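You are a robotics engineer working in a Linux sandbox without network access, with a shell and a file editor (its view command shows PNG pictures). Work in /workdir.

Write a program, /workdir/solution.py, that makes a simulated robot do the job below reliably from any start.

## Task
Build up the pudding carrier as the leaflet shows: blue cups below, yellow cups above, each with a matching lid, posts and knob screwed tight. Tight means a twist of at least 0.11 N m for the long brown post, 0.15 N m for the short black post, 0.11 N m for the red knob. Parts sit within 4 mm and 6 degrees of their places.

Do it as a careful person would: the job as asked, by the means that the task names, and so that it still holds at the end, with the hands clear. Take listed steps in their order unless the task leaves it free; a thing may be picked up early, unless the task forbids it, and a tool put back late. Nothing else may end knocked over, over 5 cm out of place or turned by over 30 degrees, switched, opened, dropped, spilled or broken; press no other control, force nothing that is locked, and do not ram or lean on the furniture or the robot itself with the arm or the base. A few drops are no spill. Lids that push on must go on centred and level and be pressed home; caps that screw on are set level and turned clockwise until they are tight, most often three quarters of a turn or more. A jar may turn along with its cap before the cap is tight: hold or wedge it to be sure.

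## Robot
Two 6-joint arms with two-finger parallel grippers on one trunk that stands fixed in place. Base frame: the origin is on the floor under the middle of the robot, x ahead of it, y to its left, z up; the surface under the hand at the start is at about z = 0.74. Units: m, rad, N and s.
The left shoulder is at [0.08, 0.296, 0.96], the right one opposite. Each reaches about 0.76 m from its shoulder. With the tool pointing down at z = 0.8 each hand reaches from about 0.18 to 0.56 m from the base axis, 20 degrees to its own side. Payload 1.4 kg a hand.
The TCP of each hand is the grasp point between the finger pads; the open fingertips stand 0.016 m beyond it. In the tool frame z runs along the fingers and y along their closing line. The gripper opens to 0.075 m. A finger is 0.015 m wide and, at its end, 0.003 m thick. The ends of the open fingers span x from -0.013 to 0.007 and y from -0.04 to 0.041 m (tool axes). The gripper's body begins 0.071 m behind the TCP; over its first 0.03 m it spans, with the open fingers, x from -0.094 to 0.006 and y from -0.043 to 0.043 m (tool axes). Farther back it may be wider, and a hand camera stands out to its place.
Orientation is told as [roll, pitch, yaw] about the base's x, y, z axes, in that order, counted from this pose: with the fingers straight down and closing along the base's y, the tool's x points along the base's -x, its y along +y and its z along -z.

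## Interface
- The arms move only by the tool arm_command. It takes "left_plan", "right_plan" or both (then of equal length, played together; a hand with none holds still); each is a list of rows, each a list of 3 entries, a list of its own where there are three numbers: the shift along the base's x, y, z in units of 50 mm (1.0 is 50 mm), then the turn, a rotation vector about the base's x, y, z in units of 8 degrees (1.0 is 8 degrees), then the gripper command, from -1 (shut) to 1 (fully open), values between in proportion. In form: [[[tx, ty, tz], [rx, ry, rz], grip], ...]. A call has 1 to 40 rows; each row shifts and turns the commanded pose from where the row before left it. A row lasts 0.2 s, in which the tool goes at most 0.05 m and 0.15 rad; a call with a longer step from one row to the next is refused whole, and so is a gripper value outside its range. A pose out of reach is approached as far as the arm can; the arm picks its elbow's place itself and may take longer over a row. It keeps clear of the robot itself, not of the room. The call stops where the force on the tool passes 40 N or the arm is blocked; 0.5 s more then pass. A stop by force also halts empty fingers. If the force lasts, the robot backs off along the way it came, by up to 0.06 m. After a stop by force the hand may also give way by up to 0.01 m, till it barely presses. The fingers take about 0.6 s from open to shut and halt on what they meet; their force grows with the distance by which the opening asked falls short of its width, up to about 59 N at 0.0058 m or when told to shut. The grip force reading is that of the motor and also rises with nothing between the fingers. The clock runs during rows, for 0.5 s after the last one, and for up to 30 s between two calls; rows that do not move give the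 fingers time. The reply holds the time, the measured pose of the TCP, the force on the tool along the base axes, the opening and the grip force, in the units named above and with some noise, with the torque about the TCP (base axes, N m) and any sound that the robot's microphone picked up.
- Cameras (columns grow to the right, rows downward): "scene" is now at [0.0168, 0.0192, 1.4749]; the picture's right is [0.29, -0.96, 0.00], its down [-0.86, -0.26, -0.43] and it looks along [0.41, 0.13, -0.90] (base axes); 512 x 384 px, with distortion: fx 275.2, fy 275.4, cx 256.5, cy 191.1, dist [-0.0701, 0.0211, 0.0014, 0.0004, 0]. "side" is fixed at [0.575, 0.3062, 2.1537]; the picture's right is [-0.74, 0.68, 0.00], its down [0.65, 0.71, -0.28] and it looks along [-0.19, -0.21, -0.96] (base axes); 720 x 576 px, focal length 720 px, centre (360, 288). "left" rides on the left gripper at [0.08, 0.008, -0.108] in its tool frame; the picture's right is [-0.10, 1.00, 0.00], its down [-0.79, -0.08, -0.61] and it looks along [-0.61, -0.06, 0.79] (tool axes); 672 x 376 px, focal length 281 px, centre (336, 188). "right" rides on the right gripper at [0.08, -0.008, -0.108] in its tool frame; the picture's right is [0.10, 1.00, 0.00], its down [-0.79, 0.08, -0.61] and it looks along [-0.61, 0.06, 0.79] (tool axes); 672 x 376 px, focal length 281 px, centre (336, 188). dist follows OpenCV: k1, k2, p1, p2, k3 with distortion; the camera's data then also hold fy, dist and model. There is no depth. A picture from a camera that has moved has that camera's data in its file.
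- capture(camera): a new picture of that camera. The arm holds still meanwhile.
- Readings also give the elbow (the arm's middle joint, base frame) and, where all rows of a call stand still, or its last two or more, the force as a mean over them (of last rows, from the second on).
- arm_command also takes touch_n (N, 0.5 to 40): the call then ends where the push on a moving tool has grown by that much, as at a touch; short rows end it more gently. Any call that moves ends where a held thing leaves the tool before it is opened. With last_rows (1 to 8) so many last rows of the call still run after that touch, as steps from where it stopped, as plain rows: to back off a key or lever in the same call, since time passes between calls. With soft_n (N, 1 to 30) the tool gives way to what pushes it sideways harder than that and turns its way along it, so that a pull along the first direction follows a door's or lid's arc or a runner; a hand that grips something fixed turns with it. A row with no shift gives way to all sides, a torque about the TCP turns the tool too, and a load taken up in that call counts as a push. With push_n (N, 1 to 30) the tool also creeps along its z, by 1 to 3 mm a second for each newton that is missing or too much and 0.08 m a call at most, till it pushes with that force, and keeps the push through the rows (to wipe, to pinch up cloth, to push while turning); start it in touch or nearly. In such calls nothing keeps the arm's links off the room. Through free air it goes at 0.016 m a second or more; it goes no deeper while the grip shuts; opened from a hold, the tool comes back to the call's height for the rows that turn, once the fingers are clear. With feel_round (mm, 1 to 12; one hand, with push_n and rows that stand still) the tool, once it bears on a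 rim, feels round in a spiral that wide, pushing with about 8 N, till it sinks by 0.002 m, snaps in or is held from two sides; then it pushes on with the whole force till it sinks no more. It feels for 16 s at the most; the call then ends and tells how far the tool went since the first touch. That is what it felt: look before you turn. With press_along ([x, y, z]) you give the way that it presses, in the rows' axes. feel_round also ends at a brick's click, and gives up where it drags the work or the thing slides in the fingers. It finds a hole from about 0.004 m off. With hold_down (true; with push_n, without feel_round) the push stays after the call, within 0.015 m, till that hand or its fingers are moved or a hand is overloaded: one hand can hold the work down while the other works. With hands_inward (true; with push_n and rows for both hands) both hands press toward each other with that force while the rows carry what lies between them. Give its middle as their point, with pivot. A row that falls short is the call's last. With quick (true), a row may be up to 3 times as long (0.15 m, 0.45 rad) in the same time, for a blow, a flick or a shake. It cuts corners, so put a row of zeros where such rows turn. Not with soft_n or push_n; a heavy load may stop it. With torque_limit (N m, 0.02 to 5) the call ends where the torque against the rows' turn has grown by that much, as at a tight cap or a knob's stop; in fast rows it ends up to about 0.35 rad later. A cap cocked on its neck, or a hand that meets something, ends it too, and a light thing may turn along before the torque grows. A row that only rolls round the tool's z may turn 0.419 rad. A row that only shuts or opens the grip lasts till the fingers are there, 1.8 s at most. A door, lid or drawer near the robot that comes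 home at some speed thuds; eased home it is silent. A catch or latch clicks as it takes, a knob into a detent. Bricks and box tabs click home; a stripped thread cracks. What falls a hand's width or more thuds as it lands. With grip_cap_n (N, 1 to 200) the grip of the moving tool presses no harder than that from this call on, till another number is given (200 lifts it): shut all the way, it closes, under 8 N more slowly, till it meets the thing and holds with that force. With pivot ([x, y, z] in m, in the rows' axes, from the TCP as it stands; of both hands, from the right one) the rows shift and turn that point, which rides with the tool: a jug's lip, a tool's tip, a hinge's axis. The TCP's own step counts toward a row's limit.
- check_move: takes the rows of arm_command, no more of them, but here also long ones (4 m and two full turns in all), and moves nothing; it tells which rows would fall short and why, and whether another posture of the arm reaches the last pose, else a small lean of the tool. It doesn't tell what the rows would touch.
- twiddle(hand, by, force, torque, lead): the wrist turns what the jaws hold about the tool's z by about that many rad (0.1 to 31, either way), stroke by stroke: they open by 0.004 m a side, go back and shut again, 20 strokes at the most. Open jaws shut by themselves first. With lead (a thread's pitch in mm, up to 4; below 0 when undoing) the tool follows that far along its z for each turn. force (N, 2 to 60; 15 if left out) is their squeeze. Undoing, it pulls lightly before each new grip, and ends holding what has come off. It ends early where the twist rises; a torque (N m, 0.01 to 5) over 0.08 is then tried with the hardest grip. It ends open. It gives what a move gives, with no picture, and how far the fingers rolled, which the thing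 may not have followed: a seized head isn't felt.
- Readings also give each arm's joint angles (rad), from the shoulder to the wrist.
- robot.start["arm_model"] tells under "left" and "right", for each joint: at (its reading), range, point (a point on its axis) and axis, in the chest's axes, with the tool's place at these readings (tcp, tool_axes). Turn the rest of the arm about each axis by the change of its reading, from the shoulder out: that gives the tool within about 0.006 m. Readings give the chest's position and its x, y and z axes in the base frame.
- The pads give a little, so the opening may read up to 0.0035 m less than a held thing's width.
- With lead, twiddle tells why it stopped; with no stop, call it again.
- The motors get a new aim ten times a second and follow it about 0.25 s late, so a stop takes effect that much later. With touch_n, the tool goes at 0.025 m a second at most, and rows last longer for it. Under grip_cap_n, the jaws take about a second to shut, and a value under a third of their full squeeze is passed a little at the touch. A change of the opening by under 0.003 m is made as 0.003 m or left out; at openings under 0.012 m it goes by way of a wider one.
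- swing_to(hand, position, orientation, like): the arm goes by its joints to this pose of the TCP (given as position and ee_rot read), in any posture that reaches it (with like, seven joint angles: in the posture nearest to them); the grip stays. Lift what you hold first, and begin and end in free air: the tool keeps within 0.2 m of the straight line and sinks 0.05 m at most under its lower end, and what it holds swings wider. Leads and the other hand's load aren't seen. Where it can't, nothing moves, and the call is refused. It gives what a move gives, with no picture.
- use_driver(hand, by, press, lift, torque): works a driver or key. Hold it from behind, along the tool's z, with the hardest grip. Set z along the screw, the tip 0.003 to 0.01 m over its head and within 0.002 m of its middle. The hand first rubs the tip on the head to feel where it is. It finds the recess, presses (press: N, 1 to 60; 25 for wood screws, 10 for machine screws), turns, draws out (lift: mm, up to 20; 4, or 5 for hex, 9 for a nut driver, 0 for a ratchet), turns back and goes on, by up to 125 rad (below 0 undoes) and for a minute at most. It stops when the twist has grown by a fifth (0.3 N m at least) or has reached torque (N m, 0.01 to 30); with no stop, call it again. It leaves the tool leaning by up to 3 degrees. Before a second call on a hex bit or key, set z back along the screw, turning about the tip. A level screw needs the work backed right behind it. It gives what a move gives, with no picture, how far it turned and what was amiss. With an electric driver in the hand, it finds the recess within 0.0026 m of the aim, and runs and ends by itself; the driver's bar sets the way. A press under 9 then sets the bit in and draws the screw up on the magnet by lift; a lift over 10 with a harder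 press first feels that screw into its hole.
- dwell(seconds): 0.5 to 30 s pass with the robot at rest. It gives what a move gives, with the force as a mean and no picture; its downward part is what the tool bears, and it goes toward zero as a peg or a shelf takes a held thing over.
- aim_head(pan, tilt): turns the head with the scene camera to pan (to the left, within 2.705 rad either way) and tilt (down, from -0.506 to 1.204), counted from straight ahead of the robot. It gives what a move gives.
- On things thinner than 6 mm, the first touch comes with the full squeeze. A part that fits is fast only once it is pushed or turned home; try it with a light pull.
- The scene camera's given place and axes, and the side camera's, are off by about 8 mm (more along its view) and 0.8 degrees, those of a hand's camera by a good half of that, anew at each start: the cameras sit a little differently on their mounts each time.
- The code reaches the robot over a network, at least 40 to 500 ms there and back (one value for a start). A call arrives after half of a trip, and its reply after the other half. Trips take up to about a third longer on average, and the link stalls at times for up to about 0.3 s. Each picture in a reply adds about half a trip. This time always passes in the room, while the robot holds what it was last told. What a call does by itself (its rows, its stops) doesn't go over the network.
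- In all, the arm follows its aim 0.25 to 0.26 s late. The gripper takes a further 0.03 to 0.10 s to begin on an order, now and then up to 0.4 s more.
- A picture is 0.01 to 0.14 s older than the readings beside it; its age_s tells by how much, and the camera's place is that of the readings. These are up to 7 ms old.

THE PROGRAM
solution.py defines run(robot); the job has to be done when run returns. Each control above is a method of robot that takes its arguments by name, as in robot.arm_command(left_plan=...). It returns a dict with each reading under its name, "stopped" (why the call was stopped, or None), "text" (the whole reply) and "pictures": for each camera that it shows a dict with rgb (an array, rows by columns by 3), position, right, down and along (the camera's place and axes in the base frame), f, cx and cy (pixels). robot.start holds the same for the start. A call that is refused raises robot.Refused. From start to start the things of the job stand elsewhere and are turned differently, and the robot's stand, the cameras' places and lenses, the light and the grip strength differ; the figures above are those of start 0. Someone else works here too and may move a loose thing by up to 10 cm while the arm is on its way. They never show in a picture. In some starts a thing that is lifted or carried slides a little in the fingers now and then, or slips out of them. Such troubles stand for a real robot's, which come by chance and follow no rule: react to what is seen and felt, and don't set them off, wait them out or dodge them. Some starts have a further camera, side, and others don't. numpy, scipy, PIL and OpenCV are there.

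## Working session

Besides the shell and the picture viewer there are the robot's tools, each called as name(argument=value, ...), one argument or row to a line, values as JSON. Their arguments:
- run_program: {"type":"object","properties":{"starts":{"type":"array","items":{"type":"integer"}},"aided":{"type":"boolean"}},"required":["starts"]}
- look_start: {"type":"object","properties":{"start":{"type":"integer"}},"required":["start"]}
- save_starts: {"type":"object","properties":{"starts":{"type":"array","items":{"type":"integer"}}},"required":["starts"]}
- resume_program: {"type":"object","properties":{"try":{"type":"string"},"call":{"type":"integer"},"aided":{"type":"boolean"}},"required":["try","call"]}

Start 0 reads:
time_s: 0.0
left_position: [0.3185, 0.231, 0.9728]
left_ee_rot: [-0.005, 0.007, 0.0]
left_force: [0.0, 0.2, -0.5]
left_torque: [-0.01, 0.0, -0.02]
left_grip_width: 0.075
left_grip_force: 0.1
left_joint angles: [0.222, 0.15, 0.0, 1.693, 1.304, 1.564, 0.222]
left_elbow: [0.118, 0.2868, 1.221]
right_position: [0.2662, -0.0578, 0.9728]
right_ee_rot: [-0.012, 0.004, 0.002]
right_force: [-0.1, -0.4, -0.4]
right_torque: [0.01, 0.01, -0.01]
right_grip_width: 0.075
right_grip_force: 0.1
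right_joint angles: [0.773, 0.302, 0.0, 1.504, 1.346, 1.578, 0.771]
right_elbow: [0.131, -0.2312, 1.2119]
chest position: [0.0001, 0.0, 0.9602]
chest axes: [[1.0, 0.0, 0.0], [0.0, 1.0, 0.0], [0.0, 0.0, 1.0]]
head pan, tilt: [0.297, 1.127]
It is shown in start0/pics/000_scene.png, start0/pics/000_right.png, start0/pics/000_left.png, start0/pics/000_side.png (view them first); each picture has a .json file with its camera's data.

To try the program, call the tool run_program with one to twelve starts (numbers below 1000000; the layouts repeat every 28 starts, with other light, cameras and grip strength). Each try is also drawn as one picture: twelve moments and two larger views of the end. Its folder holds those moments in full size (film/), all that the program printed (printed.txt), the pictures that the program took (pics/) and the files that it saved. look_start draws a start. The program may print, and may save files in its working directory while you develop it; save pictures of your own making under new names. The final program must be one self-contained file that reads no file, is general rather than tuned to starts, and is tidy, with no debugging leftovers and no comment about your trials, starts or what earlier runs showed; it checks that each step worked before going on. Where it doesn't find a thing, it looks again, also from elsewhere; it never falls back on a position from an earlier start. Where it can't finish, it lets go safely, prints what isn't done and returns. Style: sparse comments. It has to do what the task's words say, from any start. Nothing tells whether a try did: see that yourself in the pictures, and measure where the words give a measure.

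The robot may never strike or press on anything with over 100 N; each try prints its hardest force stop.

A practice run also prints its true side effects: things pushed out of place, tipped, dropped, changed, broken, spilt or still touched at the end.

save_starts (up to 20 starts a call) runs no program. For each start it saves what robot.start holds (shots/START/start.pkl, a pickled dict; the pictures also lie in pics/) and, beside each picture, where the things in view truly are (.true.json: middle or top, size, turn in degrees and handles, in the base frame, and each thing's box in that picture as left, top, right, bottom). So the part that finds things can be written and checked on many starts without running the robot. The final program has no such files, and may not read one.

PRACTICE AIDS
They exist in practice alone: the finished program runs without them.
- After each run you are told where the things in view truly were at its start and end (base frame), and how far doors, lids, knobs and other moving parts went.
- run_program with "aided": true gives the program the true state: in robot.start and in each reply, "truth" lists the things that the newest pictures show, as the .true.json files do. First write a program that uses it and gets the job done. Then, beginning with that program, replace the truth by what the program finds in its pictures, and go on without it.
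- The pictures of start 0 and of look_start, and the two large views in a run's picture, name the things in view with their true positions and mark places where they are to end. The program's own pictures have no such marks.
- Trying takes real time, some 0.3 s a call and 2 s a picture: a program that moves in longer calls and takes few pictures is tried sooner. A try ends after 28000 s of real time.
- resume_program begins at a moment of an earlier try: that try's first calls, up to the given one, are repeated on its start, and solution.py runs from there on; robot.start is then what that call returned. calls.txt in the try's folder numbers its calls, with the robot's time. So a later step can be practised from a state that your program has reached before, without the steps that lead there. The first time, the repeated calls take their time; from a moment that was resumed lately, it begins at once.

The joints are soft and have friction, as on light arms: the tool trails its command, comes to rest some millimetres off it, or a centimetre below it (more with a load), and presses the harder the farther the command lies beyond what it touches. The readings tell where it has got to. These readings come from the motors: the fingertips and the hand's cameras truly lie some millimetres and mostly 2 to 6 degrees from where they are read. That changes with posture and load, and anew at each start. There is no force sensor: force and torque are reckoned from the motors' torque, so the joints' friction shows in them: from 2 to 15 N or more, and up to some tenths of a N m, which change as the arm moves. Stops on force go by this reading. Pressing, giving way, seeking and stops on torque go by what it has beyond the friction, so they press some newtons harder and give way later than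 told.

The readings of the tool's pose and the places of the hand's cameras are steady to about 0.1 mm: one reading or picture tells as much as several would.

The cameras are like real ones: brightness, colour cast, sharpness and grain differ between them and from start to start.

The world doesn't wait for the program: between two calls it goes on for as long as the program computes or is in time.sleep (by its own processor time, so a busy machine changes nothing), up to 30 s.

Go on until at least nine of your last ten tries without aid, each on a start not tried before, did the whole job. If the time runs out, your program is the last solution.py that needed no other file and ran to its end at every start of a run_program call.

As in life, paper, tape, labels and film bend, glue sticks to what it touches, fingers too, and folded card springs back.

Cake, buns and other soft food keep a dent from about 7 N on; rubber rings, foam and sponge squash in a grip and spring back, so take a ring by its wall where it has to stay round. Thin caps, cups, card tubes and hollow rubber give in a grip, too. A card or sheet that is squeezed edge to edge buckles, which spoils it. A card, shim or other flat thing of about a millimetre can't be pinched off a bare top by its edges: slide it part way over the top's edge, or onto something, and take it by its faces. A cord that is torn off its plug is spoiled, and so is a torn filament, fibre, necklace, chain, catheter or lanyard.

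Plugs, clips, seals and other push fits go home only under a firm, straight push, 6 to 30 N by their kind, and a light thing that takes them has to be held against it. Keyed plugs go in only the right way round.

```bash
cd /workdir; ls -laR . | head -50; nproc; free -g; python3 -c "import cv2, scipy, numpy; print(cv2.__version__, scipy.__version__, numpy.__version__)"
```

```text
.:
total 16
drwxr-xr-x  4 agent agent 4096 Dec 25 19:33 .
drwxr-xr-x 22 root  root  4096 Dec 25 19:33 ..
drwxr-xr-x  2 agent agent 4096 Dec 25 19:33 pics
drwxr-xr-x  3 agent agent 4096 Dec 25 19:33 start0

./pics:
total 8
drwxr-xr-x 2 agent agent 4096 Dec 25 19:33 .
drwxr-xr-x 4 agent agent 4096 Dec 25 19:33 ..

./start0:
total 12
drwxr-xr-x 3 agent agent 4096 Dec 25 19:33 .
drwxr-xr-x 4 agent agent 4096 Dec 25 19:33 ..
drwxr-xr-x 2 agent agent 4096 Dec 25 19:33 pics

./start0/pics:
total 1692
drwxr-xr-x 2 agent agent   4096 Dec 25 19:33 .
drwxr-xr-x 3 agent agent   4096 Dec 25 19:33 ..
-rw-r--r-- 1 agent agent    200 Jan  1  1970 000_left.json
-rw-r--r-- 1 agent agent 344059 Jan  1  1970 000_left.png
-rw-r--r-- 1 agent agent    199 Jan  1  1970 000_right.json
-rw-r--r-- 1 agent agent 372725 Jan  1  1970 000_right.png
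-rw-r--r-- 1 agent agent    275 Jan  1  1970 000_scene.json
-rw-r--r-- 1 agent agent 294141 Jan  1  1970 000_scene.png
-rw-r--r-- 1 agent agent    197 Jan  1  1970 000_side.json
-rw-r--r-- 1 agent agent 693235 Jan  1  1970 000_side.png
2
               total        used        free      shared  buff/cache   available
Mem:               3           0           3           0           0           3
Swap:              0           0           0
4.12.0 1.16.1 2.3.5
```

View /workdir/start0/pics/000_scene.png

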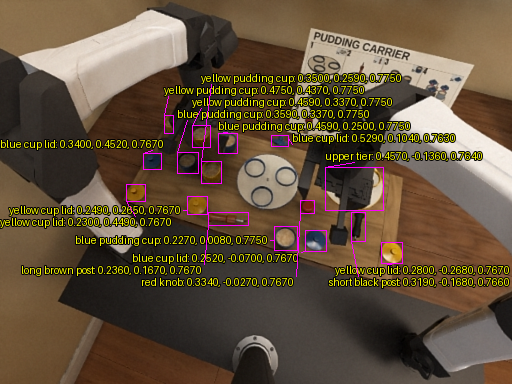

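View /workdir/start0/pics/000_right.png

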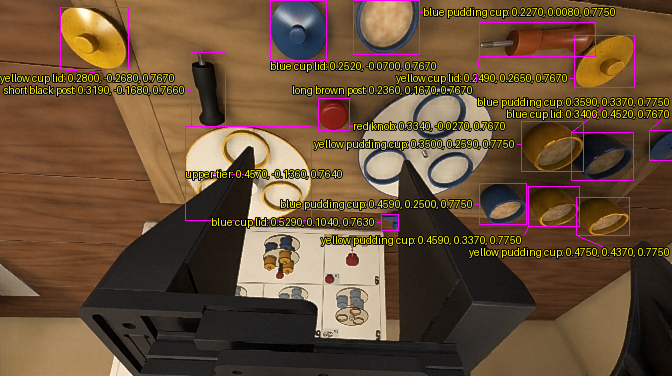

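View /workdir/start0/pics/000_left.png

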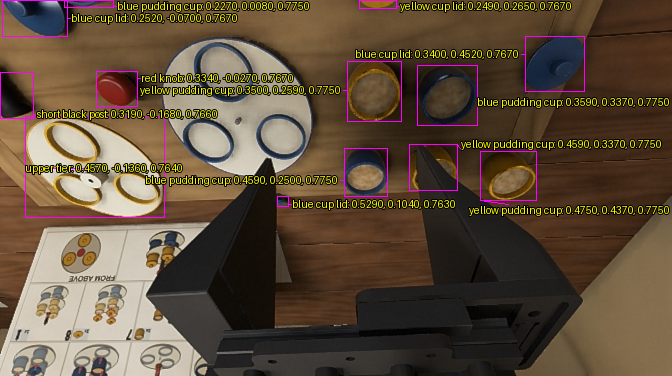

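View /workdir/start0/pics/000_side.png

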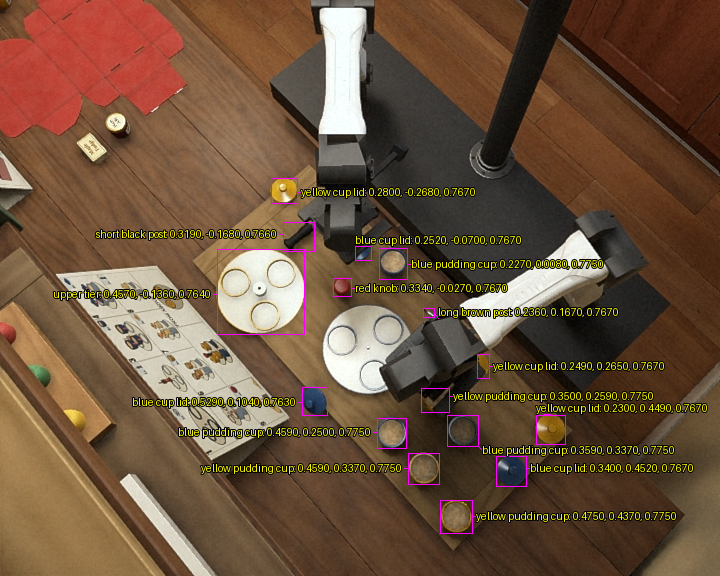

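save_starts(
  starts=[0,1,2,3,4,5,6,7,8,9,10,11,12,13,14,15,16,17,18,19],
)

```text
shots/0: start.pkl, pics/000_scene.true.json, pics/000_right.true.json, pics/000_left.true.json, pics/000_side.true.json
shots/1: start.pkl, pics/000_scene.true.json, pics/000_right.true.json, pics/000_left.true.json, pics/000_side.true.json
shots/2: start.pkl, pics/000_scene.true.json, pics/000_right.true.json, pics/000_left.true.json, pics/000_side.true.json
shots/3: start.pkl, pics/000_scene.true.json, pics/000_right.true.json, pics/000_left.true.json, pics/000_side.true.json
shots/4: start.pkl, pics/000_scene.true.json, pics/000_right.true.json, pics/000_left.true.json, pics/000_side.true.json
shots/5: start.pkl, pics/000_scene.true.json, pics/000_right.true.json, pics/000_left.true.json, pics/000_side.true.json
shots/6: start.pkl, pics/000_scene.true.json, pics/000_right.true.json, pics/000_left.true.json, pics/000_side.true.json
shots/7: start.pkl, pics/000_scene.true.json, pics/000_right.true.json, pics/000_left.true.json, pics/000_side.true.json
shots/8: start.pkl, pics/000_scene.true.json, pics/000_right.true.json, pics/000_left.true.json, pics/000_side.true.json
shots/9: start.pkl, pics/000_scene.true.json, pics/000_right.true.json, pics/000_left.true.json, pics/000_side.true.json
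shots/10: start.pkl, pics/000_scene.true.json, pics/000_right.true.json, pics/000_left.true.json, pics/000_side.true.json
shots/11: start.pkl, pics/000_scene.true.json, pics/000_right.true.json, pics/000_left.true.json, pics/000_side.true.json
shots/12: start.pkl, pics/000_scene.true.json, pics/000_right.true.json, pics/000_left.true.json, pics/000_side.true.json
shots/13: start.pkl, pics/000_scene.true.json, pics/000_right.true.json, pics/000_left.true.json, pics/000_side.true.json
shots/14: start.pkl, pics/000_scene.true.json, pics/000_right.true.json, pics/000_left.true.json, pics/000_side.true.json
shots/15: start.pkl, pics/000_scene.true.json, pics/000_right.true.json, pics/000_left.true.json, pics/000_side.true.json
shots/16: start.pkl, pics/000_scene.true.json, pics/000_right.true.json, pics/000_left.true.json, pics/000_side.true.json
shots/17: start.pkl, pics/000_scene.true.json, pics/000_right.true.json, pics/000_left.true.json, pics/000_side.true.json
shots/18: start.pkl, pics/000_scene.true.json, pics/000_right.true.json, pics/000_left.true.json, pics/000_side.true.json
shots/19: start.pkl, pics/000_scene.true.json, pics/000_right.true.json, pics/000_left.true.json, pics/000_side.true.json
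```

```bash
cd /workdir; cat start0/pics/*.json; ls -R shots | head -40
```

```text
{"position": [0.2395, 0.2391, 1.0814], "right": [0.0964, 0.9953, -0.0053], "down": [0.7918, -0.0735, 0.6063], "along": [0.6031, -0.0627, -0.7952], "f": 281.4, "cx": 336.0, "cy": 188.0, "age_s": 0.053}{"position": [0.1864, -0.0652, 1.0805], "right": [-0.0995, 0.995, -0.0113], "down": [0.7891, 0.0859, 0.6083], "along": [0.6062, 0.0516, -0.7937], "f": 281.4, "cx": 336.0, "cy": 188.0, "age_s": 0.047}{"position": [0.0168, 0.0192, 1.4749], "right": [0.2926, -0.9562, 0.0], "down": [-0.864, -0.2644, -0.4284], "along": [0.4097, 0.1254, -0.9036], "f": 275.2, "cx": 256.5, "cy": 191.1, "fy": 275.4, "dist": [-0.0701, 0.0211, 0.0014, 0.0004, 0], "model": "radial", "age_s": 0.046}{"position": [0.575, 0.3062, 2.1537], "right": [-0.7351, 0.6779, 0.0], "down": [0.6503, 0.7052, -0.2826], "along": [-0.1916, -0.2077, -0.9592], "f": 720.1, "cx": 360.0, "cy": 288.0, "age_s": 0.052}shots:
0
1
10
11
12
13
14
15
16
17
18
19
2
3
4
5
6
7
8
9

shots/0:
pics
start.pkl

shots/0/pics:
000_left.json
000_left.png
000_left.true.json
000_right.json
000_right.png
000_right.true.json
000_scene.json
000_scene.png
000_scene.true.json
000_side.json
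000_side.png
000_side.true.json
```

```bash
cd /workdir; cat shots/0/pics/000_side.true.json; echo; python3 -c "
import pickle
d=pickle.load(open('shots/0/start.pkl','rb'))
for k,v in d.items():
    if k=='pictures':
        for c,p in v.items(): print(c,{a:(b if a!='rgb' else b.shape) for a,b in p.items()})
    else: print(k,':',v)
"
```

```text
{"time_s": 0.0, "things": [{"name": "upper tier", "centre": [0.457, -0.136, 0.764], "size": [0.176, 0.176, 0.02], "yaw": -91.0, "tilt": 0, "foot_top_z": [0.754, 0.774], "box": [217, 249, 304, 334]}, {"name": "blue pudding cup", "centre": [0.459, 0.25, 0.775], "size": [0.055, 0.055, 0.042], "yaw": -90.0, "tilt": 0, "foot_top_z": [0.754, 0.796], "box": [377, 418, 406, 448]}, {"name": "blue cup lid", "centre": [0.34, 0.452, 0.767], "size": [0.055, 0.055, 0.026], "yaw": -143.0, "tilt": 0, "foot_top_z": [0.754, 0.78], "box": [496, 456, 526, 486]}, {"name": "blue pudding cup", "centre": [0.359, 0.337, 0.775], "size": [0.055, 0.055, 0.042], "yaw": -90.0, "tilt": 0, "foot_top_z": [0.754, 0.796], "box": [447, 415, 478, 446]}, {"name": "blue cup lid", "centre": [0.529, 0.104, 0.763], "size": [0.055, 0.055, 0.026], "yaw": 137.0, "tilt": 40, "foot_top_z": [0.728, 0.797], "box": [302, 387, 327, 415]}, {"name": "blue pudding cup", "centre": [0.227, 0.008, 0.775], "size": [0.055, 0.055, 0.042], "yaw": 8.0, "tilt": 0, "foot_top_z": [0.754, 0.796], "box": [379, 248, 407, 279]}, {"name": "blue cup lid", "centre": [0.252, -0.07, 0.767], "size": [0.055, 0.055, 0.026], "yaw": 91.0, "tilt": 0, "foot_top_z": [0.754, 0.78], "box": [355, 246, 371, 260]}, {"name": "yellow pudding cup", "centre": [0.459, 0.337, 0.775], "size": [0.055, 0.055, 0.042], "yaw": -90.0, "tilt": 0, "foot_top_z": [0.754, 0.796], "box": [408, 453, 439, 484]}, {"name": "yellow cup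 lid", "centre": [0.249, 0.265, 0.767], "size": [0.055, 0.055, 0.026], "yaw": -151.0, "tilt": 0, "foot_top_z": [0.754, 0.78], "box": [477, 354, 489, 378]}, {"name": "yellow pudding cup", "centre": [0.475, 0.437, 0.775], "size": [0.055, 0.055, 0.042], "yaw": 58.0, "tilt": 0, "foot_top_z": [0.754, 0.796], "box": [440, 500, 472, 533]}, {"name": "yellow cup lid", "centre": [0.23, 0.449, 0.767], "size": [0.055, 0.055, 0.026], "yaw": 139.0, "tilt": 0, "foot_top_z": [0.754, 0.78], "box": [536, 415, 565, 444]}, {"name": "yellow pudding cup", "centre": [0.35, 0.259, 0.775], "size": [0.055, 0.055, 0.042], "yaw": -56.0, "tilt": 0, "foot_top_z": [0.754, 0.796], "box": [421, 388, 449, 412]}, {"name": "yellow cup lid", "centre": [0.28, -0.268, 0.767], "size": [0.055, 0.055, 0.026], "yaw": 152.0, "tilt": 0, "foot_top_z": [0.754, 0.78], "box": [271, 178, 297, 203]}, {"name": "long brown post", "centre": [0.236, 0.167, 0.767], "size": [0.028, 0.028, 0.104], "yaw": 9.0, "tilt": 90, "foot_top_z": [0.748, 0.785], "box": [423, 308, 434, 317]}, {"name": "short black post", "centre": [0.319, -0.168, 0.766], "size": [0.028, 0.028, 0.076], "yaw": 94.0, "tilt": 92, "foot_top_z": [0.746, 0.785], "box": [283, 222, 314, 251]}, {"name": "red knob", "centre": [0.334, -0.027, 0.767], "size": [0.036, 0.036, 0.026], "yaw": 175.0, "tilt": 0, "foot_top_z": [0.754, 0.78], "box": [333, 278, 351, 296]}]}
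stopped : None
text : time_s: 0.0
left_position: [0.3185, 0.231, 0.9728]
left_ee_rot: [-0.005, 0.007, 0.0]
left_force: [0.0, 0.2, -0.5]
left_torque: [-0.01, 0.0, -0.02]
left_grip_width: 0.075
left_grip_force: 0.1
left_joint angles: [0.222, 0.15, 0.0, 1.693, 1.304, 1.564, 0.222]
left_elbow: [0.118, 0.2868, 1.221]
right_position: [0.2662, -0.0578, 0.9728]
right_ee_rot: [-0.012, 0.004, 0.002]
right_force: [-0.1, -0.4, -0.4]
right_torque: [0.01, 0.01, -0.01]
right_grip_width: 0.075
right_grip_force: 0.1
right_joint angles: [0.773, 0.302, 0.0, 1.504, 1.346, 1.578, 0.771]
right_elbow: [0.131, -0.2312, 1.2119]
chest position: [0.0001, 0.0, 0.9602]
chest axes: [[1.0, 0.0, 0.0], [0.0, 1.0, 0.0], [0.0, 0.0, 1.0]]
head pan, tilt: [0.297, 1.127]
time_s : 0.0
left_position : [0.3185, 0.231, 0.9728]
left_ee_rot : [-0.005, 0.007, 0.0]
left_force : [0.0, 0.2, -0.5]
left_torque : [-0.01, 0.0, -0.02]
left_grip_width : 0.075
left_grip_force : 0.1
left_joint angles : [0.222, 0.15, 0.0, 1.693, 1.304, 1.564, 0.222]
left_elbow : [0.118, 0.2868, 1.221]
right_position : [0.2662, -0.0578, 0.9728]
right_ee_rot : [-0.012, 0.004, 0.002]
right_force : [-0.1, -0.4, -0.4]
right_torque : [0.01, 0.01, -0.01]
right_grip_width : 0.075
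right_grip_force : 0.1
right_joint angles : [0.773, 0.302, 0.0, 1.504, 1.346, 1.578, 0.771]
right_elbow : [0.131, -0.2312, 1.2119]
chest position : [0.0001, 0.0, 0.9602]
chest axes : [[1.0, 0.0, 0.0], [0.0, 1.0, 0.0], [0.0, 0.0, 1.0]]
head pan, tilt : [0.297, 1.127]
scene {'position': array([0.0168, 0.0192, 1.4749]), 'right': array([ 0.2926, -0.9562,  0.    ]), 'down': array([-0.864 , -0.2644, -0.4284]), 'along': array([ 0.4097,  0.1254, -0.9036]), 'f': 275.2, 'cx': 256.5, 'cy': 191.1, 'fy': 275.4, 'dist': array([-0.0701,  0.0211,  0.0014,  0.0004,  0.    ]), 'model': 'radial', 'age_s': 0.046, 'rgb': (384, 512, 3)}
right {'position': array([ 0.1864, -0.0652,  1.0805]), 'right': array([-0.0995,  0.995 , -0.0113]), 'down': array([0.7891, 0.0859, 0.6083]), 'along': array([ 0.6062,  0.0516, -0.7937]), 'f': 281.4, 'cx': 336.0, 'cy': 188.0, 'age_s': 0.047, 'rgb': (376, 672, 3)}
left {'position': array([0.2395, 0.2391, 1.0814]), 'right': array([ 0.0964,  0.9953, -0.0053]), 'down': array([ 0.7918, -0.0735,  0.6063]), 'along': array([ 0.6031, -0.0627, -0.7952]), 'f': 281.4, 'cx': 336.0, 'cy': 188.0, 'age_s': 0.053, 'rgb': (376, 672, 3)}
side {'position': array([0.575 , 0.3062, 2.1537]), 'right': array([-0.7351,  0.6779,  0.    ]), 'down': array([ 0.6503,  0.7052, -0.2826]), 'along': array([-0.1916, -0.2077, -0.9592]), 'f': 720.1, 'cx': 360.0, 'cy': 288.0, 'age_s': 0.052, 'rgb': (576, 720, 3)}
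arm_model : {'left': {'at': [0.22131, 0.15062, 0.0, 1.69332, 1.30394, 1.56399, 0.22201], 'range': [[-2.58309, 3.01942], [-1.53589, 2.05949], [0.0, 0.0], [0.03491, 3.05433], [-1.53589, 1.53589], [0.03491, 3.10669], [-2.05949, 2.05949]], 'point': [[0.06, 0.3, -0.0409], [0.0795, 0.2956, 0.0], [0.0795, 0.2956, 0.0], [0.1182, 0.2869, 0.261], [0.3641, 0.2316, 0.2527], [0.4022, 0.223, 0.1784], [0.3634, 0.2315, 0.1434]], 'axis': [[0.0, 0.0, -1.0], [0.2194, 0.9756, 0.0], [0.0, 0.0, 0.0], [0.2194, 0.9756, 0.0], [0.2194, 0.9756, 0.0], [0.9756, -0.2194, -0.0063], [0.0076, 0.0052, 1.0]], 'slides': [False, False, False, False, False, False, False], 'tcp': [0.3184, 0.2308, 0.0127], 'tool_axes': [[-1.0, -0.0008, 0.0076], [-0.0009, 1.0, -0.0052], [-0.0076, -0.0052, -1.0]]}, 'right': {'at': [0.77266, 0.30229, 0.0, 1.50517, 1.34513, 1.57743, 0.77091], 'range': [[-2.58309, 3.01942], [-1.53589, 2.05949], [0.0, 0.0], [0.03491, 3.05433], [-1.53589, 1.53589], [0.03491, 3.10669], [-2.05949, 2.05949]], 'point': [[0.06, -0.3, -0.0409], [0.0743, -0.286, 0.0], [0.0743, -0.286, 0.0], [0.1306, -0.2312, 0.252], [0.3112, -0.0551, 0.2529], [0.3389, -0.0281, 0.1785], [0.3105, -0.0561, 0.1436]], 'axis': [[0.0, 0.0, 1.0], [-0.6981, 0.716, 0.0], [0.0, 0.0, 0.0], [-0.6981, 0.716, 0.0], [-0.6981, 0.716, 0.0], [-0.716, -0.6981, 0.011], [-0.0033, -0.0124, -0.9999]], 'slides': [False, False, False, False, False, False, False], 'tcp': [0.2661, -0.0578, 0.0128], 'tool_axes': [[-1.0, -0.0019, 0.0033], [-0.0019, 0.9999, -0.0124], [-0.0033, -0.0124, -0.9999]]}}
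```

```bash
cd /workdir; mkdir -p v; python3 -c "
import cv2
im=cv2.imread('shots/0/pics/000_side.png')
cv2.imwrite('v/a.png',cv2.resize(im[150:570,40:620],None,fx=2.4,fy=2.4,interpolation=cv2.INTER_CUBIC))
im=cv2.imread('shots/0/pics/000_right.png')
cv2.imwrite('v/b.png',cv2.resize(im[::-1,::-1],None,fx=2.2,fy=2.2,interpolation=cv2.INTER_CUBIC))
im=cv2.imread('shots/0/pics/000_scene.png')
cv2.imwrite('v/c.png',cv2.resize(im,None,fx=2.6,fy=2.6,interpolation=cv2.INTER_CUBIC))
"
```

```text
(no output)
```

View /workdir/v/a.png

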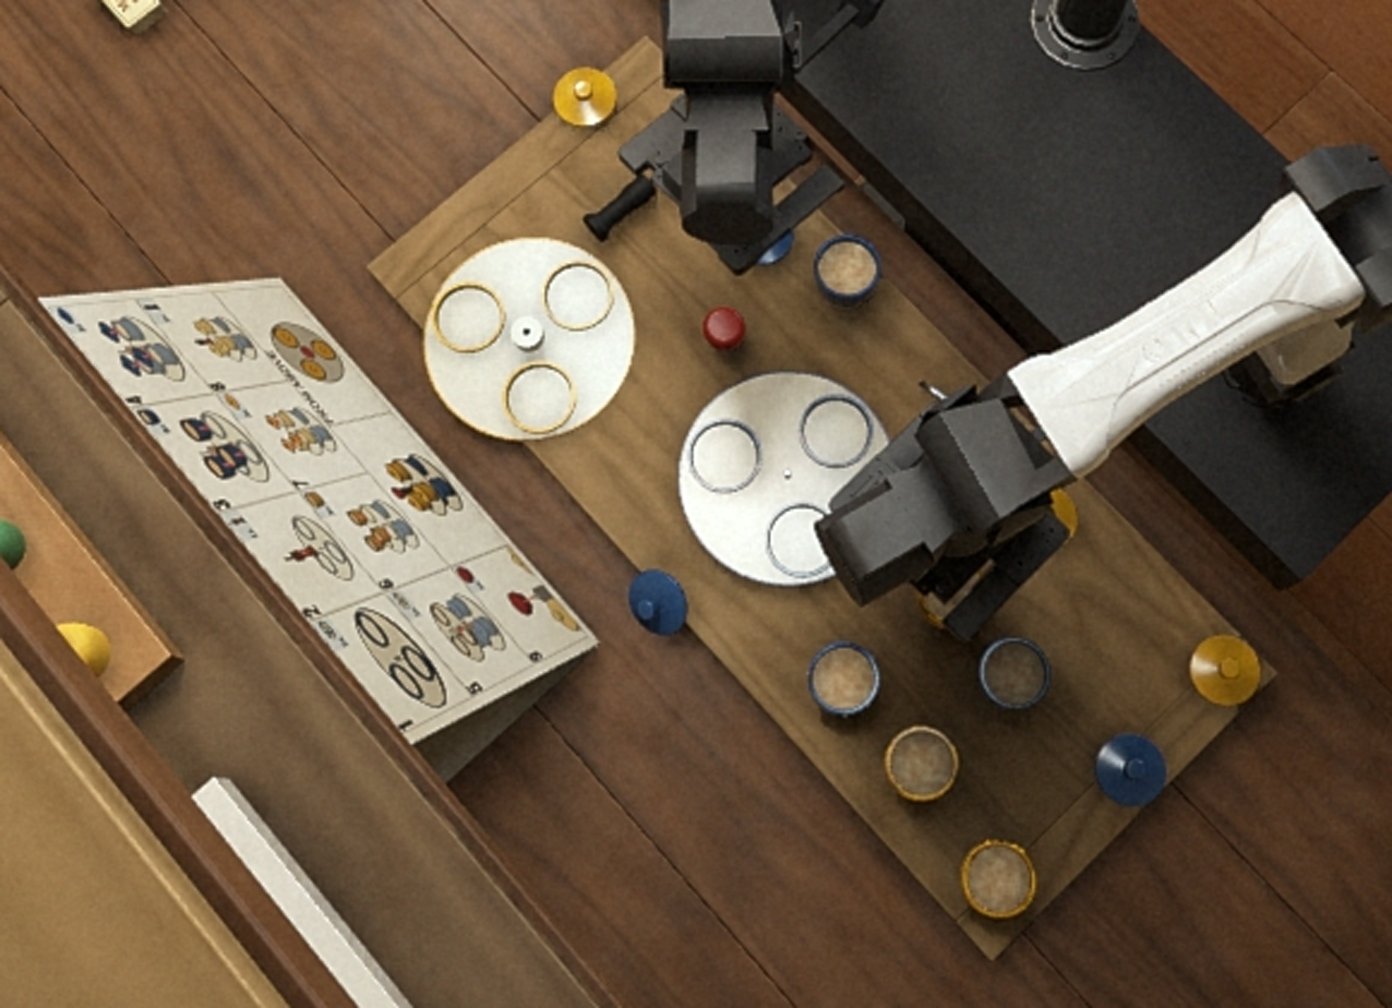

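View /workdir/v/b.png

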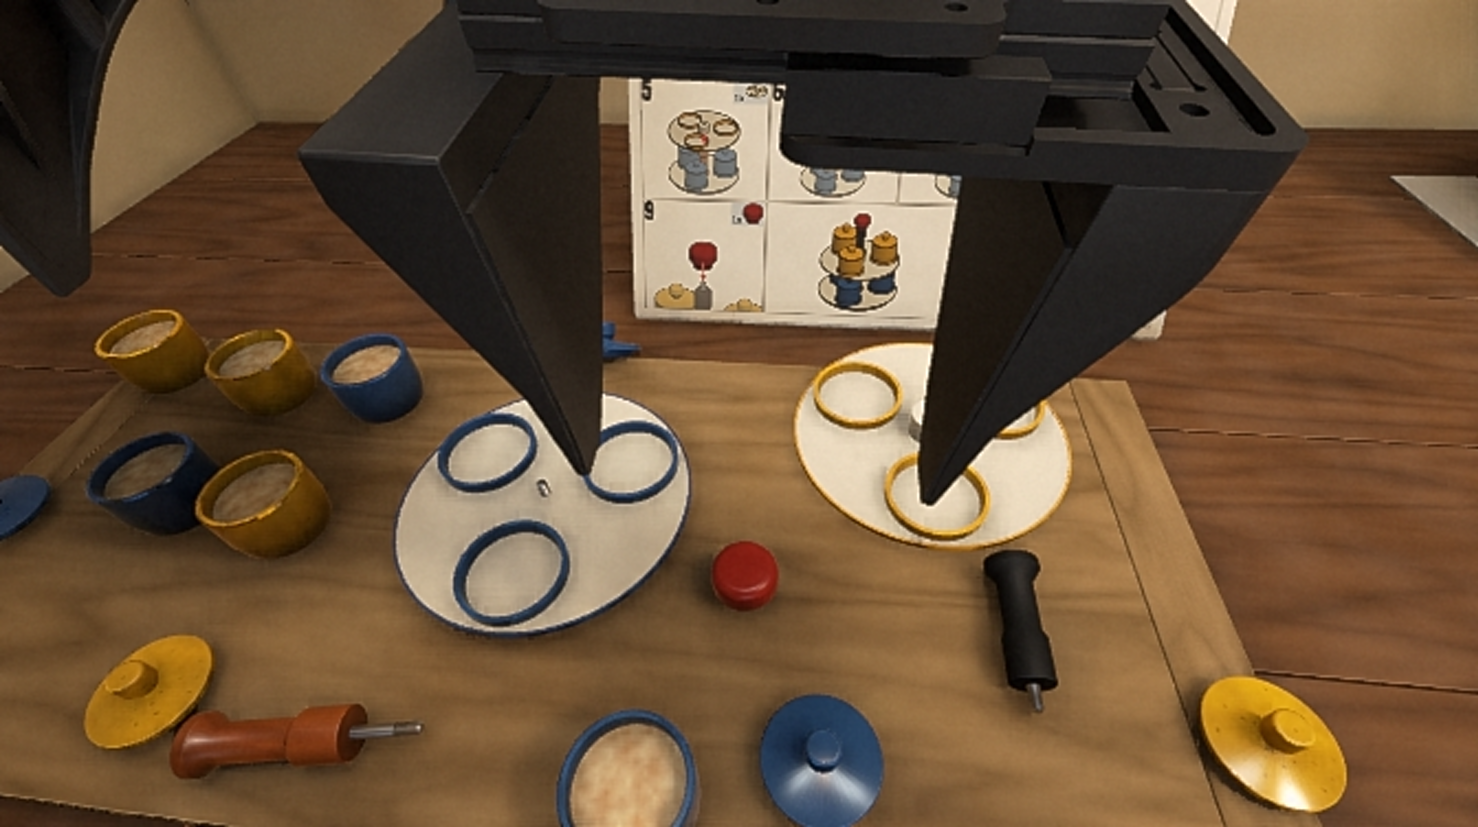

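View /workdir/v/c.png

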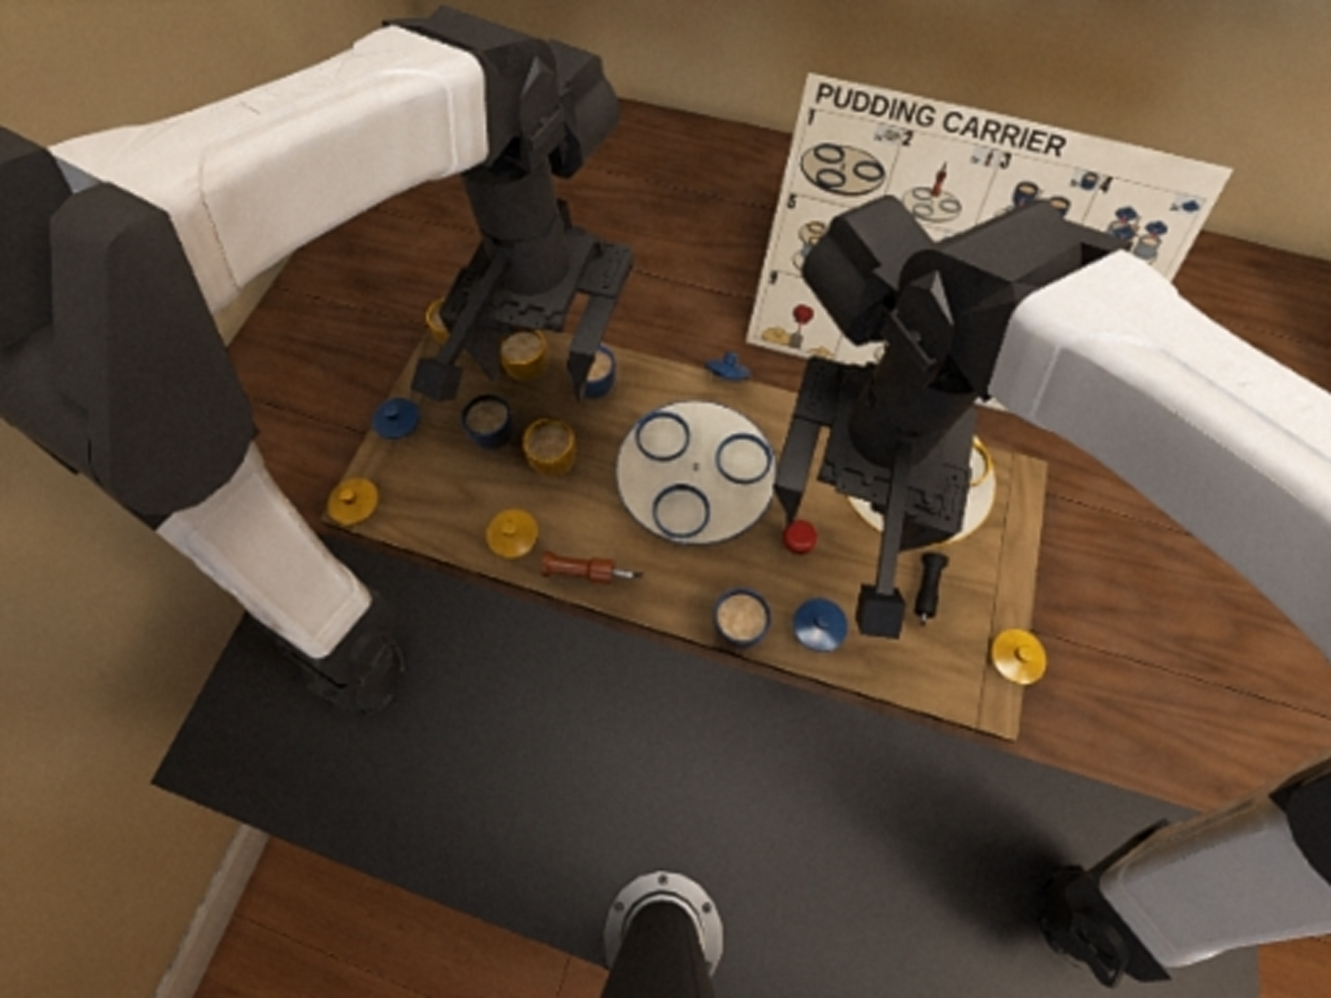

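save_starts(
  starts=[20,21,22,23,24,25,26,27,28,29,30,31],
)

```text
shots/20: start.pkl, pics/000_scene.true.json, pics/000_right.true.json, pics/000_left.true.json, pics/000_side.true.json
shots/21: start.pkl, pics/000_scene.true.json, pics/000_right.true.json, pics/000_left.true.json, pics/000_side.true.json
shots/22: start.pkl, pics/000_scene.true.json, pics/000_right.true.json, pics/000_left.true.json, pics/000_side.true.json
shots/23: start.pkl, pics/000_scene.true.json, pics/000_right.true.json, pics/000_left.true.json, pics/000_side.true.json
shots/24: start.pkl, pics/000_scene.true.json, pics/000_right.true.json, pics/000_left.true.json, pics/000_side.true.json
shots/25: start.pkl, pics/000_scene.true.json, pics/000_right.true.json, pics/000_left.true.json, pics/000_side.true.json
shots/26: start.pkl, pics/000_scene.true.json, pics/000_right.true.json, pics/000_left.true.json, pics/000_side.true.json
shots/27: start.pkl, pics/000_scene.true.json, pics/000_right.true.json, pics/000_left.true.json, pics/000_side.true.json
shots/28: start.pkl, pics/000_scene.true.json, pics/000_right.true.json, pics/000_left.true.json, pics/000_side.true.json
shots/29: start.pkl, pics/000_scene.true.json, pics/000_right.true.json, pics/000_left.true.json, pics/000_side.true.json
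shots/30: start.pkl, pics/000_scene.true.json, pics/000_right.true.json, pics/000_left.true.json, pics/000_side.true.json
shots/31: start.pkl, pics/000_scene.true.json, pics/000_right.true.json, pics/000_left.true.json, pics/000_side.true.json
```

```bash
cd /workdir; cat > tools_dump.py <<'E'
import json,glob,pickle,sys,os
for s in map(int,sys.argv[1:]):
    d=pickle.load(open(f'shots/{s}/start.pkl','rb'))
    th={}
    for f in glob.glob(f'shots/{s}/pics/*.true.json'):
        for t in json.load(open(f))['things']:
            th[(t['name'],tuple(t.get('centre',t.get('top'))))]=t
    print('start',s,list(d['pictures']),d['left_position'],d['right_position'],d['head pan, tilt'],len(th))
    for k in sorted(th):
        t=th[k]; print('   ',k[0],k[1],t['size'],'yaw',t['yaw'],'tilt',t['tilt'],{a:b for a,b in t.items() if a not in('name','centre','size','yaw','tilt','box','foot_top_z')})
E
python3 tools_dump.py 1 2 3 4
```

```text
start 1 ['scene', 'right', 'left', 'side'] [0.269, 0.4572, 0.9711] [0.302, -0.1421, 1.0111] [0.087, 1.002] 16
    blue cup lid (0.409, -0.187, 0.767) [0.055, 0.055, 0.026] yaw -90.0 tilt 0 {}
    blue cup lid (0.409, 0.2, 0.767) [0.055, 0.055, 0.026] yaw -90.0 tilt 0 {}
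    blue cup lid (0.53, 0.404, 0.767) [0.055, 0.055, 0.026] yaw -47.0 tilt 0 {}
    blue pudding cup (0.354, 0.022, 0.775) [0.055, 0.055, 0.042] yaw 38.0 tilt 0 {}
    blue pudding cup (0.494, 0.298, 0.775) [0.055, 0.055, 0.042] yaw 155.0 tilt 0 {}
    blue pudding cup (0.667, 0.029, 0.775) [0.055, 0.055, 0.042] yaw 176.0 tilt 0 {}
    long brown post (0.686, 0.122, 0.753) [0.028, 0.028, 0.104] yaw 0.0 tilt 90 {}
    red knob (0.426, -0.248, 0.767) [0.036, 0.036, 0.026] yaw 87.0 tilt 0 {}
    short black post (0.352, 0.11, 0.766) [0.028, 0.028, 0.076] yaw -13.0 tilt 93 {}
    upper tier (0.576, -0.191, 0.764) [0.176, 0.176, 0.02] yaw 158.0 tilt 0 {}
    yellow cup lid (0.355, -0.277, 0.767) [0.055, 0.055, 0.026] yaw -68.0 tilt 0 {}
    yellow cup lid (0.409, 0.287, 0.767) [0.055, 0.055, 0.026] yaw -90.0 tilt 0 {}
    yellow cup lid (0.594, 0.212, 0.767) [0.055, 0.055, 0.026] yaw -81.0 tilt 0 {}
    yellow pudding cup (0.633, 0.338, 0.775) [0.055, 0.055, 0.042] yaw 178.0 tilt 0 {}
    yellow pudding cup (0.664, 0.447, 0.769) [0.055, 0.055, 0.042] yaw 158.0 tilt 28 {}
    yellow pudding cup (0.687, 0.236, 0.769) [0.055, 0.055, 0.042] yaw 135.0 tilt 26 {}
start 2 ['scene', 'right', 'left', 'side'] [0.2802, 0.4399, 0.9726] [0.2937, -0.1581, 0.9732] [-0.089, 0.89] 16
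    blue cup lid (0.361, 0.13, 0.767) [0.055, 0.055, 0.026] yaw 64.0 tilt 0 {}
    blue cup lid (0.376, -0.246, 0.767) [0.055, 0.055, 0.026] yaw 93.0 tilt 0 {}
    blue cup lid (0.501, 0.393, 0.762) [0.055, 0.055, 0.026] yaw 13.0 tilt 32 {}
    blue pudding cup (0.383, -0.16, 0.775) [0.055, 0.055, 0.042] yaw 67.0 tilt 0 {}
    blue pudding cup (0.517, 0.238, 0.775) [0.055, 0.055, 0.042] yaw 83.0 tilt 0 {}
    blue pudding cup (0.712, 0.03, 0.767) [0.055, 0.055, 0.042] yaw 88.0 tilt 88 {}
    long brown post (0.389, 0.06, 0.806) [0.028, 0.028, 0.104] yaw -90.0 tilt 0 {}
    red knob (0.372, -0.086, 0.767) [0.036, 0.036, 0.026] yaw 0.0 tilt 0 {}
    short black post (0.405, -0.029, 0.766) [0.028, 0.028, 0.076] yaw -22.0 tilt 93 {}
    upper tier (0.589, -0.258, 0.764) [0.176, 0.176, 0.02] yaw 13.0 tilt 0 {}
    yellow cup lid (0.338, 0.323, 0.762) [0.055, 0.055, 0.026] yaw -160.0 tilt 35 {}
    yellow cup lid (0.35, -0.377, 0.767) [0.055, 0.055, 0.026] yaw -149.0 tilt 0 {}
    yellow cup lid (0.409, 0.237, 0.767) [0.055, 0.055, 0.026] yaw -90.0 tilt 0 {}
    yellow pudding cup (0.46, 0.144, 0.775) [0.055, 0.055, 0.042] yaw 2.0 tilt 0 {}
    yellow pudding cup (0.603, 0.342, 0.775) [0.055, 0.055, 0.042] yaw -59.0 tilt 0 {}
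    yellow pudding cup (0.629, 0.237, 0.775) [0.055, 0.055, 0.042] yaw 99.0 tilt 0 {}
start 3 ['scene', 'right', 'left', 'side'] [0.2981, 0.403, 0.9703] [0.3408, -0.2617, 0.9736] [-0.241, 1.103] 16
    blue cup lid (0.405, 0.135, 0.767) [0.055, 0.055, 0.026] yaw -7.0 tilt 0 {}
    blue cup lid (0.412, -0.279, 0.767) [0.055, 0.055, 0.026] yaw -36.0 tilt 0 {}
    blue cup lid (0.589, 0.133, 0.767) [0.055, 0.055, 0.026] yaw 18.0 tilt 0 {}
    blue pudding cup (0.544, -0.244, 0.775) [0.055, 0.055, 0.042] yaw -128.0 tilt 0 {}
    blue pudding cup (0.588, 0.244, 0.775) [0.055, 0.055, 0.042] yaw 180.0 tilt 0 {}
    blue pudding cup (0.686, 0.107, 0.769) [0.055, 0.055, 0.042] yaw -133.0 tilt 27 {}
    long brown post (0.32, -0.285, 0.753) [0.028, 0.028, 0.104] yaw 175.0 tilt 91 {}
    red knob (0.659, -0.112, 0.767) [0.036, 0.036, 0.026] yaw 48.0 tilt 0 {}
    short black post (0.34, -0.183, 0.76) [0.028, 0.028, 0.076] yaw 138.0 tilt 112 {}
    upper tier (0.568, -0.399, 0.764) [0.176, 0.176, 0.02] yaw 92.0 tilt 0 {}
    yellow cup lid (0.364, -0.097, 0.767) [0.055, 0.055, 0.026] yaw 143.0 tilt 0 {}
    yellow cup lid (0.389, -0.442, 0.767) [0.055, 0.055, 0.026] yaw -55.0 tilt 0 {}
    yellow cup lid (0.428, 0.225, 0.767) [0.055, 0.055, 0.026] yaw -144.0 tilt 0 {}
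    yellow pudding cup (0.334, 0.233, 0.77) [0.055, 0.055, 0.042] yaw 97.0 tilt 31 {}
    yellow pudding cup (0.494, 0.045, 0.775) [0.055, 0.055, 0.042] yaw 58.0 tilt 0 {}
    yellow pudding cup (0.686, -0.03, 0.769) [0.055, 0.055, 0.042] yaw 65.0 tilt 28 {}
start 4 ['scene', 'right', 'left', 'side'] [0.2879, 0.4256, 1.002] [0.3405, -0.1995, 0.9736] [-0.04, 1.026] 16
    blue cup lid (0.287, 0.135, 0.762) [0.055, 0.055, 0.026] yaw 6.0 tilt 33 {}
    blue cup lid (0.289, -0.257, 0.763) [0.055, 0.055, 0.026] yaw 81.0 tilt 40 {}
    blue cup lid (0.479, 0.342, 0.762) [0.055, 0.055, 0.026] yaw 174.0 tilt 33 {}
    blue pudding cup (0.311, -0.178, 0.775) [0.055, 0.055, 0.042] yaw -169.0 tilt 0 {}
    blue pudding cup (0.437, 0.195, 0.775) [0.055, 0.055, 0.042] yaw -166.0 tilt 0 {}
    blue pudding cup (0.603, 0.152, 0.775) [0.055, 0.055, 0.042] yaw -120.0 tilt 0 {}
    long brown post (0.645, -0.062, 0.757) [0.028, 0.028, 0.104] yaw 169.0 tilt 102 {}
    red knob (0.339, -0.11, 0.767) [0.036, 0.036, 0.026] yaw -90.0 tilt 0 {}
    short black post (0.281, 0.189, 0.758) [0.028, 0.028, 0.076] yaw -130.0 tilt 106 {}
    upper tier (0.519, -0.285, 0.764) [0.176, 0.176, 0.02] yaw -90.0 tilt 0 {}
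    yellow cup lid (0.3, -0.348, 0.767) [0.055, 0.055, 0.026] yaw 94.0 tilt 0 {}
    yellow cup lid (0.325, 0.005, 0.767) [0.055, 0.055, 0.026] yaw -121.0 tilt 0 {}
    yellow cup lid (0.359, 0.274, 0.767) [0.055, 0.055, 0.026] yaw -90.0 tilt 0 {}
    yellow pudding cup (0.449, 0.106, 0.775) [0.055, 0.055, 0.042] yaw -125.0 tilt 0 {}
    yellow pudding cup (0.56, 0.244, 0.775) [0.055, 0.055, 0.042] yaw -166.0 tilt 0 {}
    yellow pudding cup (0.582, 0.374, 0.767) [0.055, 0.055, 0.042] yaw 6.0 tilt 88 {}
```

look_start(
  start=1,
)

```text
time_s: 0.0
left_position: [0.269, 0.4572, 0.9711]
left_ee_rot: [0.009, 0.0, 0.005]
left_force: [-0.4, 0.0, 0.3]
left_torque: [0.02, 0.01, -0.03]
left_grip_width: 0.0749
left_grip_force: 0.0
left_joint angles: [-0.552, 0.094, 0.0, 1.763, 1.281, 1.58, -0.546]
left_elbow: [0.098, 0.3229, 1.2231]
right_position: [0.302, -0.1421, 1.0111]
right_ee_rot: [0.014, -0.003, 0.002]
right_force: [0.4, 0.5, 0.8]
right_torque: [0.02, 0.01, 0.02]
right_grip_width: 0.0749
right_grip_force: 0.1
right_joint angles: [0.499, 0.208, 0.0, 1.471, 1.454, 1.56, 0.497]
right_elbow: [0.1251, -0.2638, 1.2181]
chest position: [0.0001, -0.0001, 0.96]
chest axes: [[1.0, 0.0, 0.0], [0.0, 1.0, 0.0], [0.0, 0.0, 1.0]]
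head pan, tilt: [0.087, 1.002]
pictures: runs/003_start1/pics/000_scene.png, runs/003_start1/pics/000_right.png, runs/003_start1/pics/000_left.png, runs/003_start1/pics/000_side.png
```

```bash
cd /workdir; python3 -c "
import cv2,numpy as np
for g in range(0,28,4):
    ims=[]
    for s in range(g,g+4):
        im=cv2.imread(f'shots/{s}/pics/000_side.png')
        cv2.putText(im,str(s),(10,30),0,1,(0,255,255),2)
        ims.append(im)
    cv2.imwrite(f'v/side{g}.png',np.vstack([np.hstack(ims[:2]),np.hstack(ims[2:])]))
"
```

```text
(no output)
```

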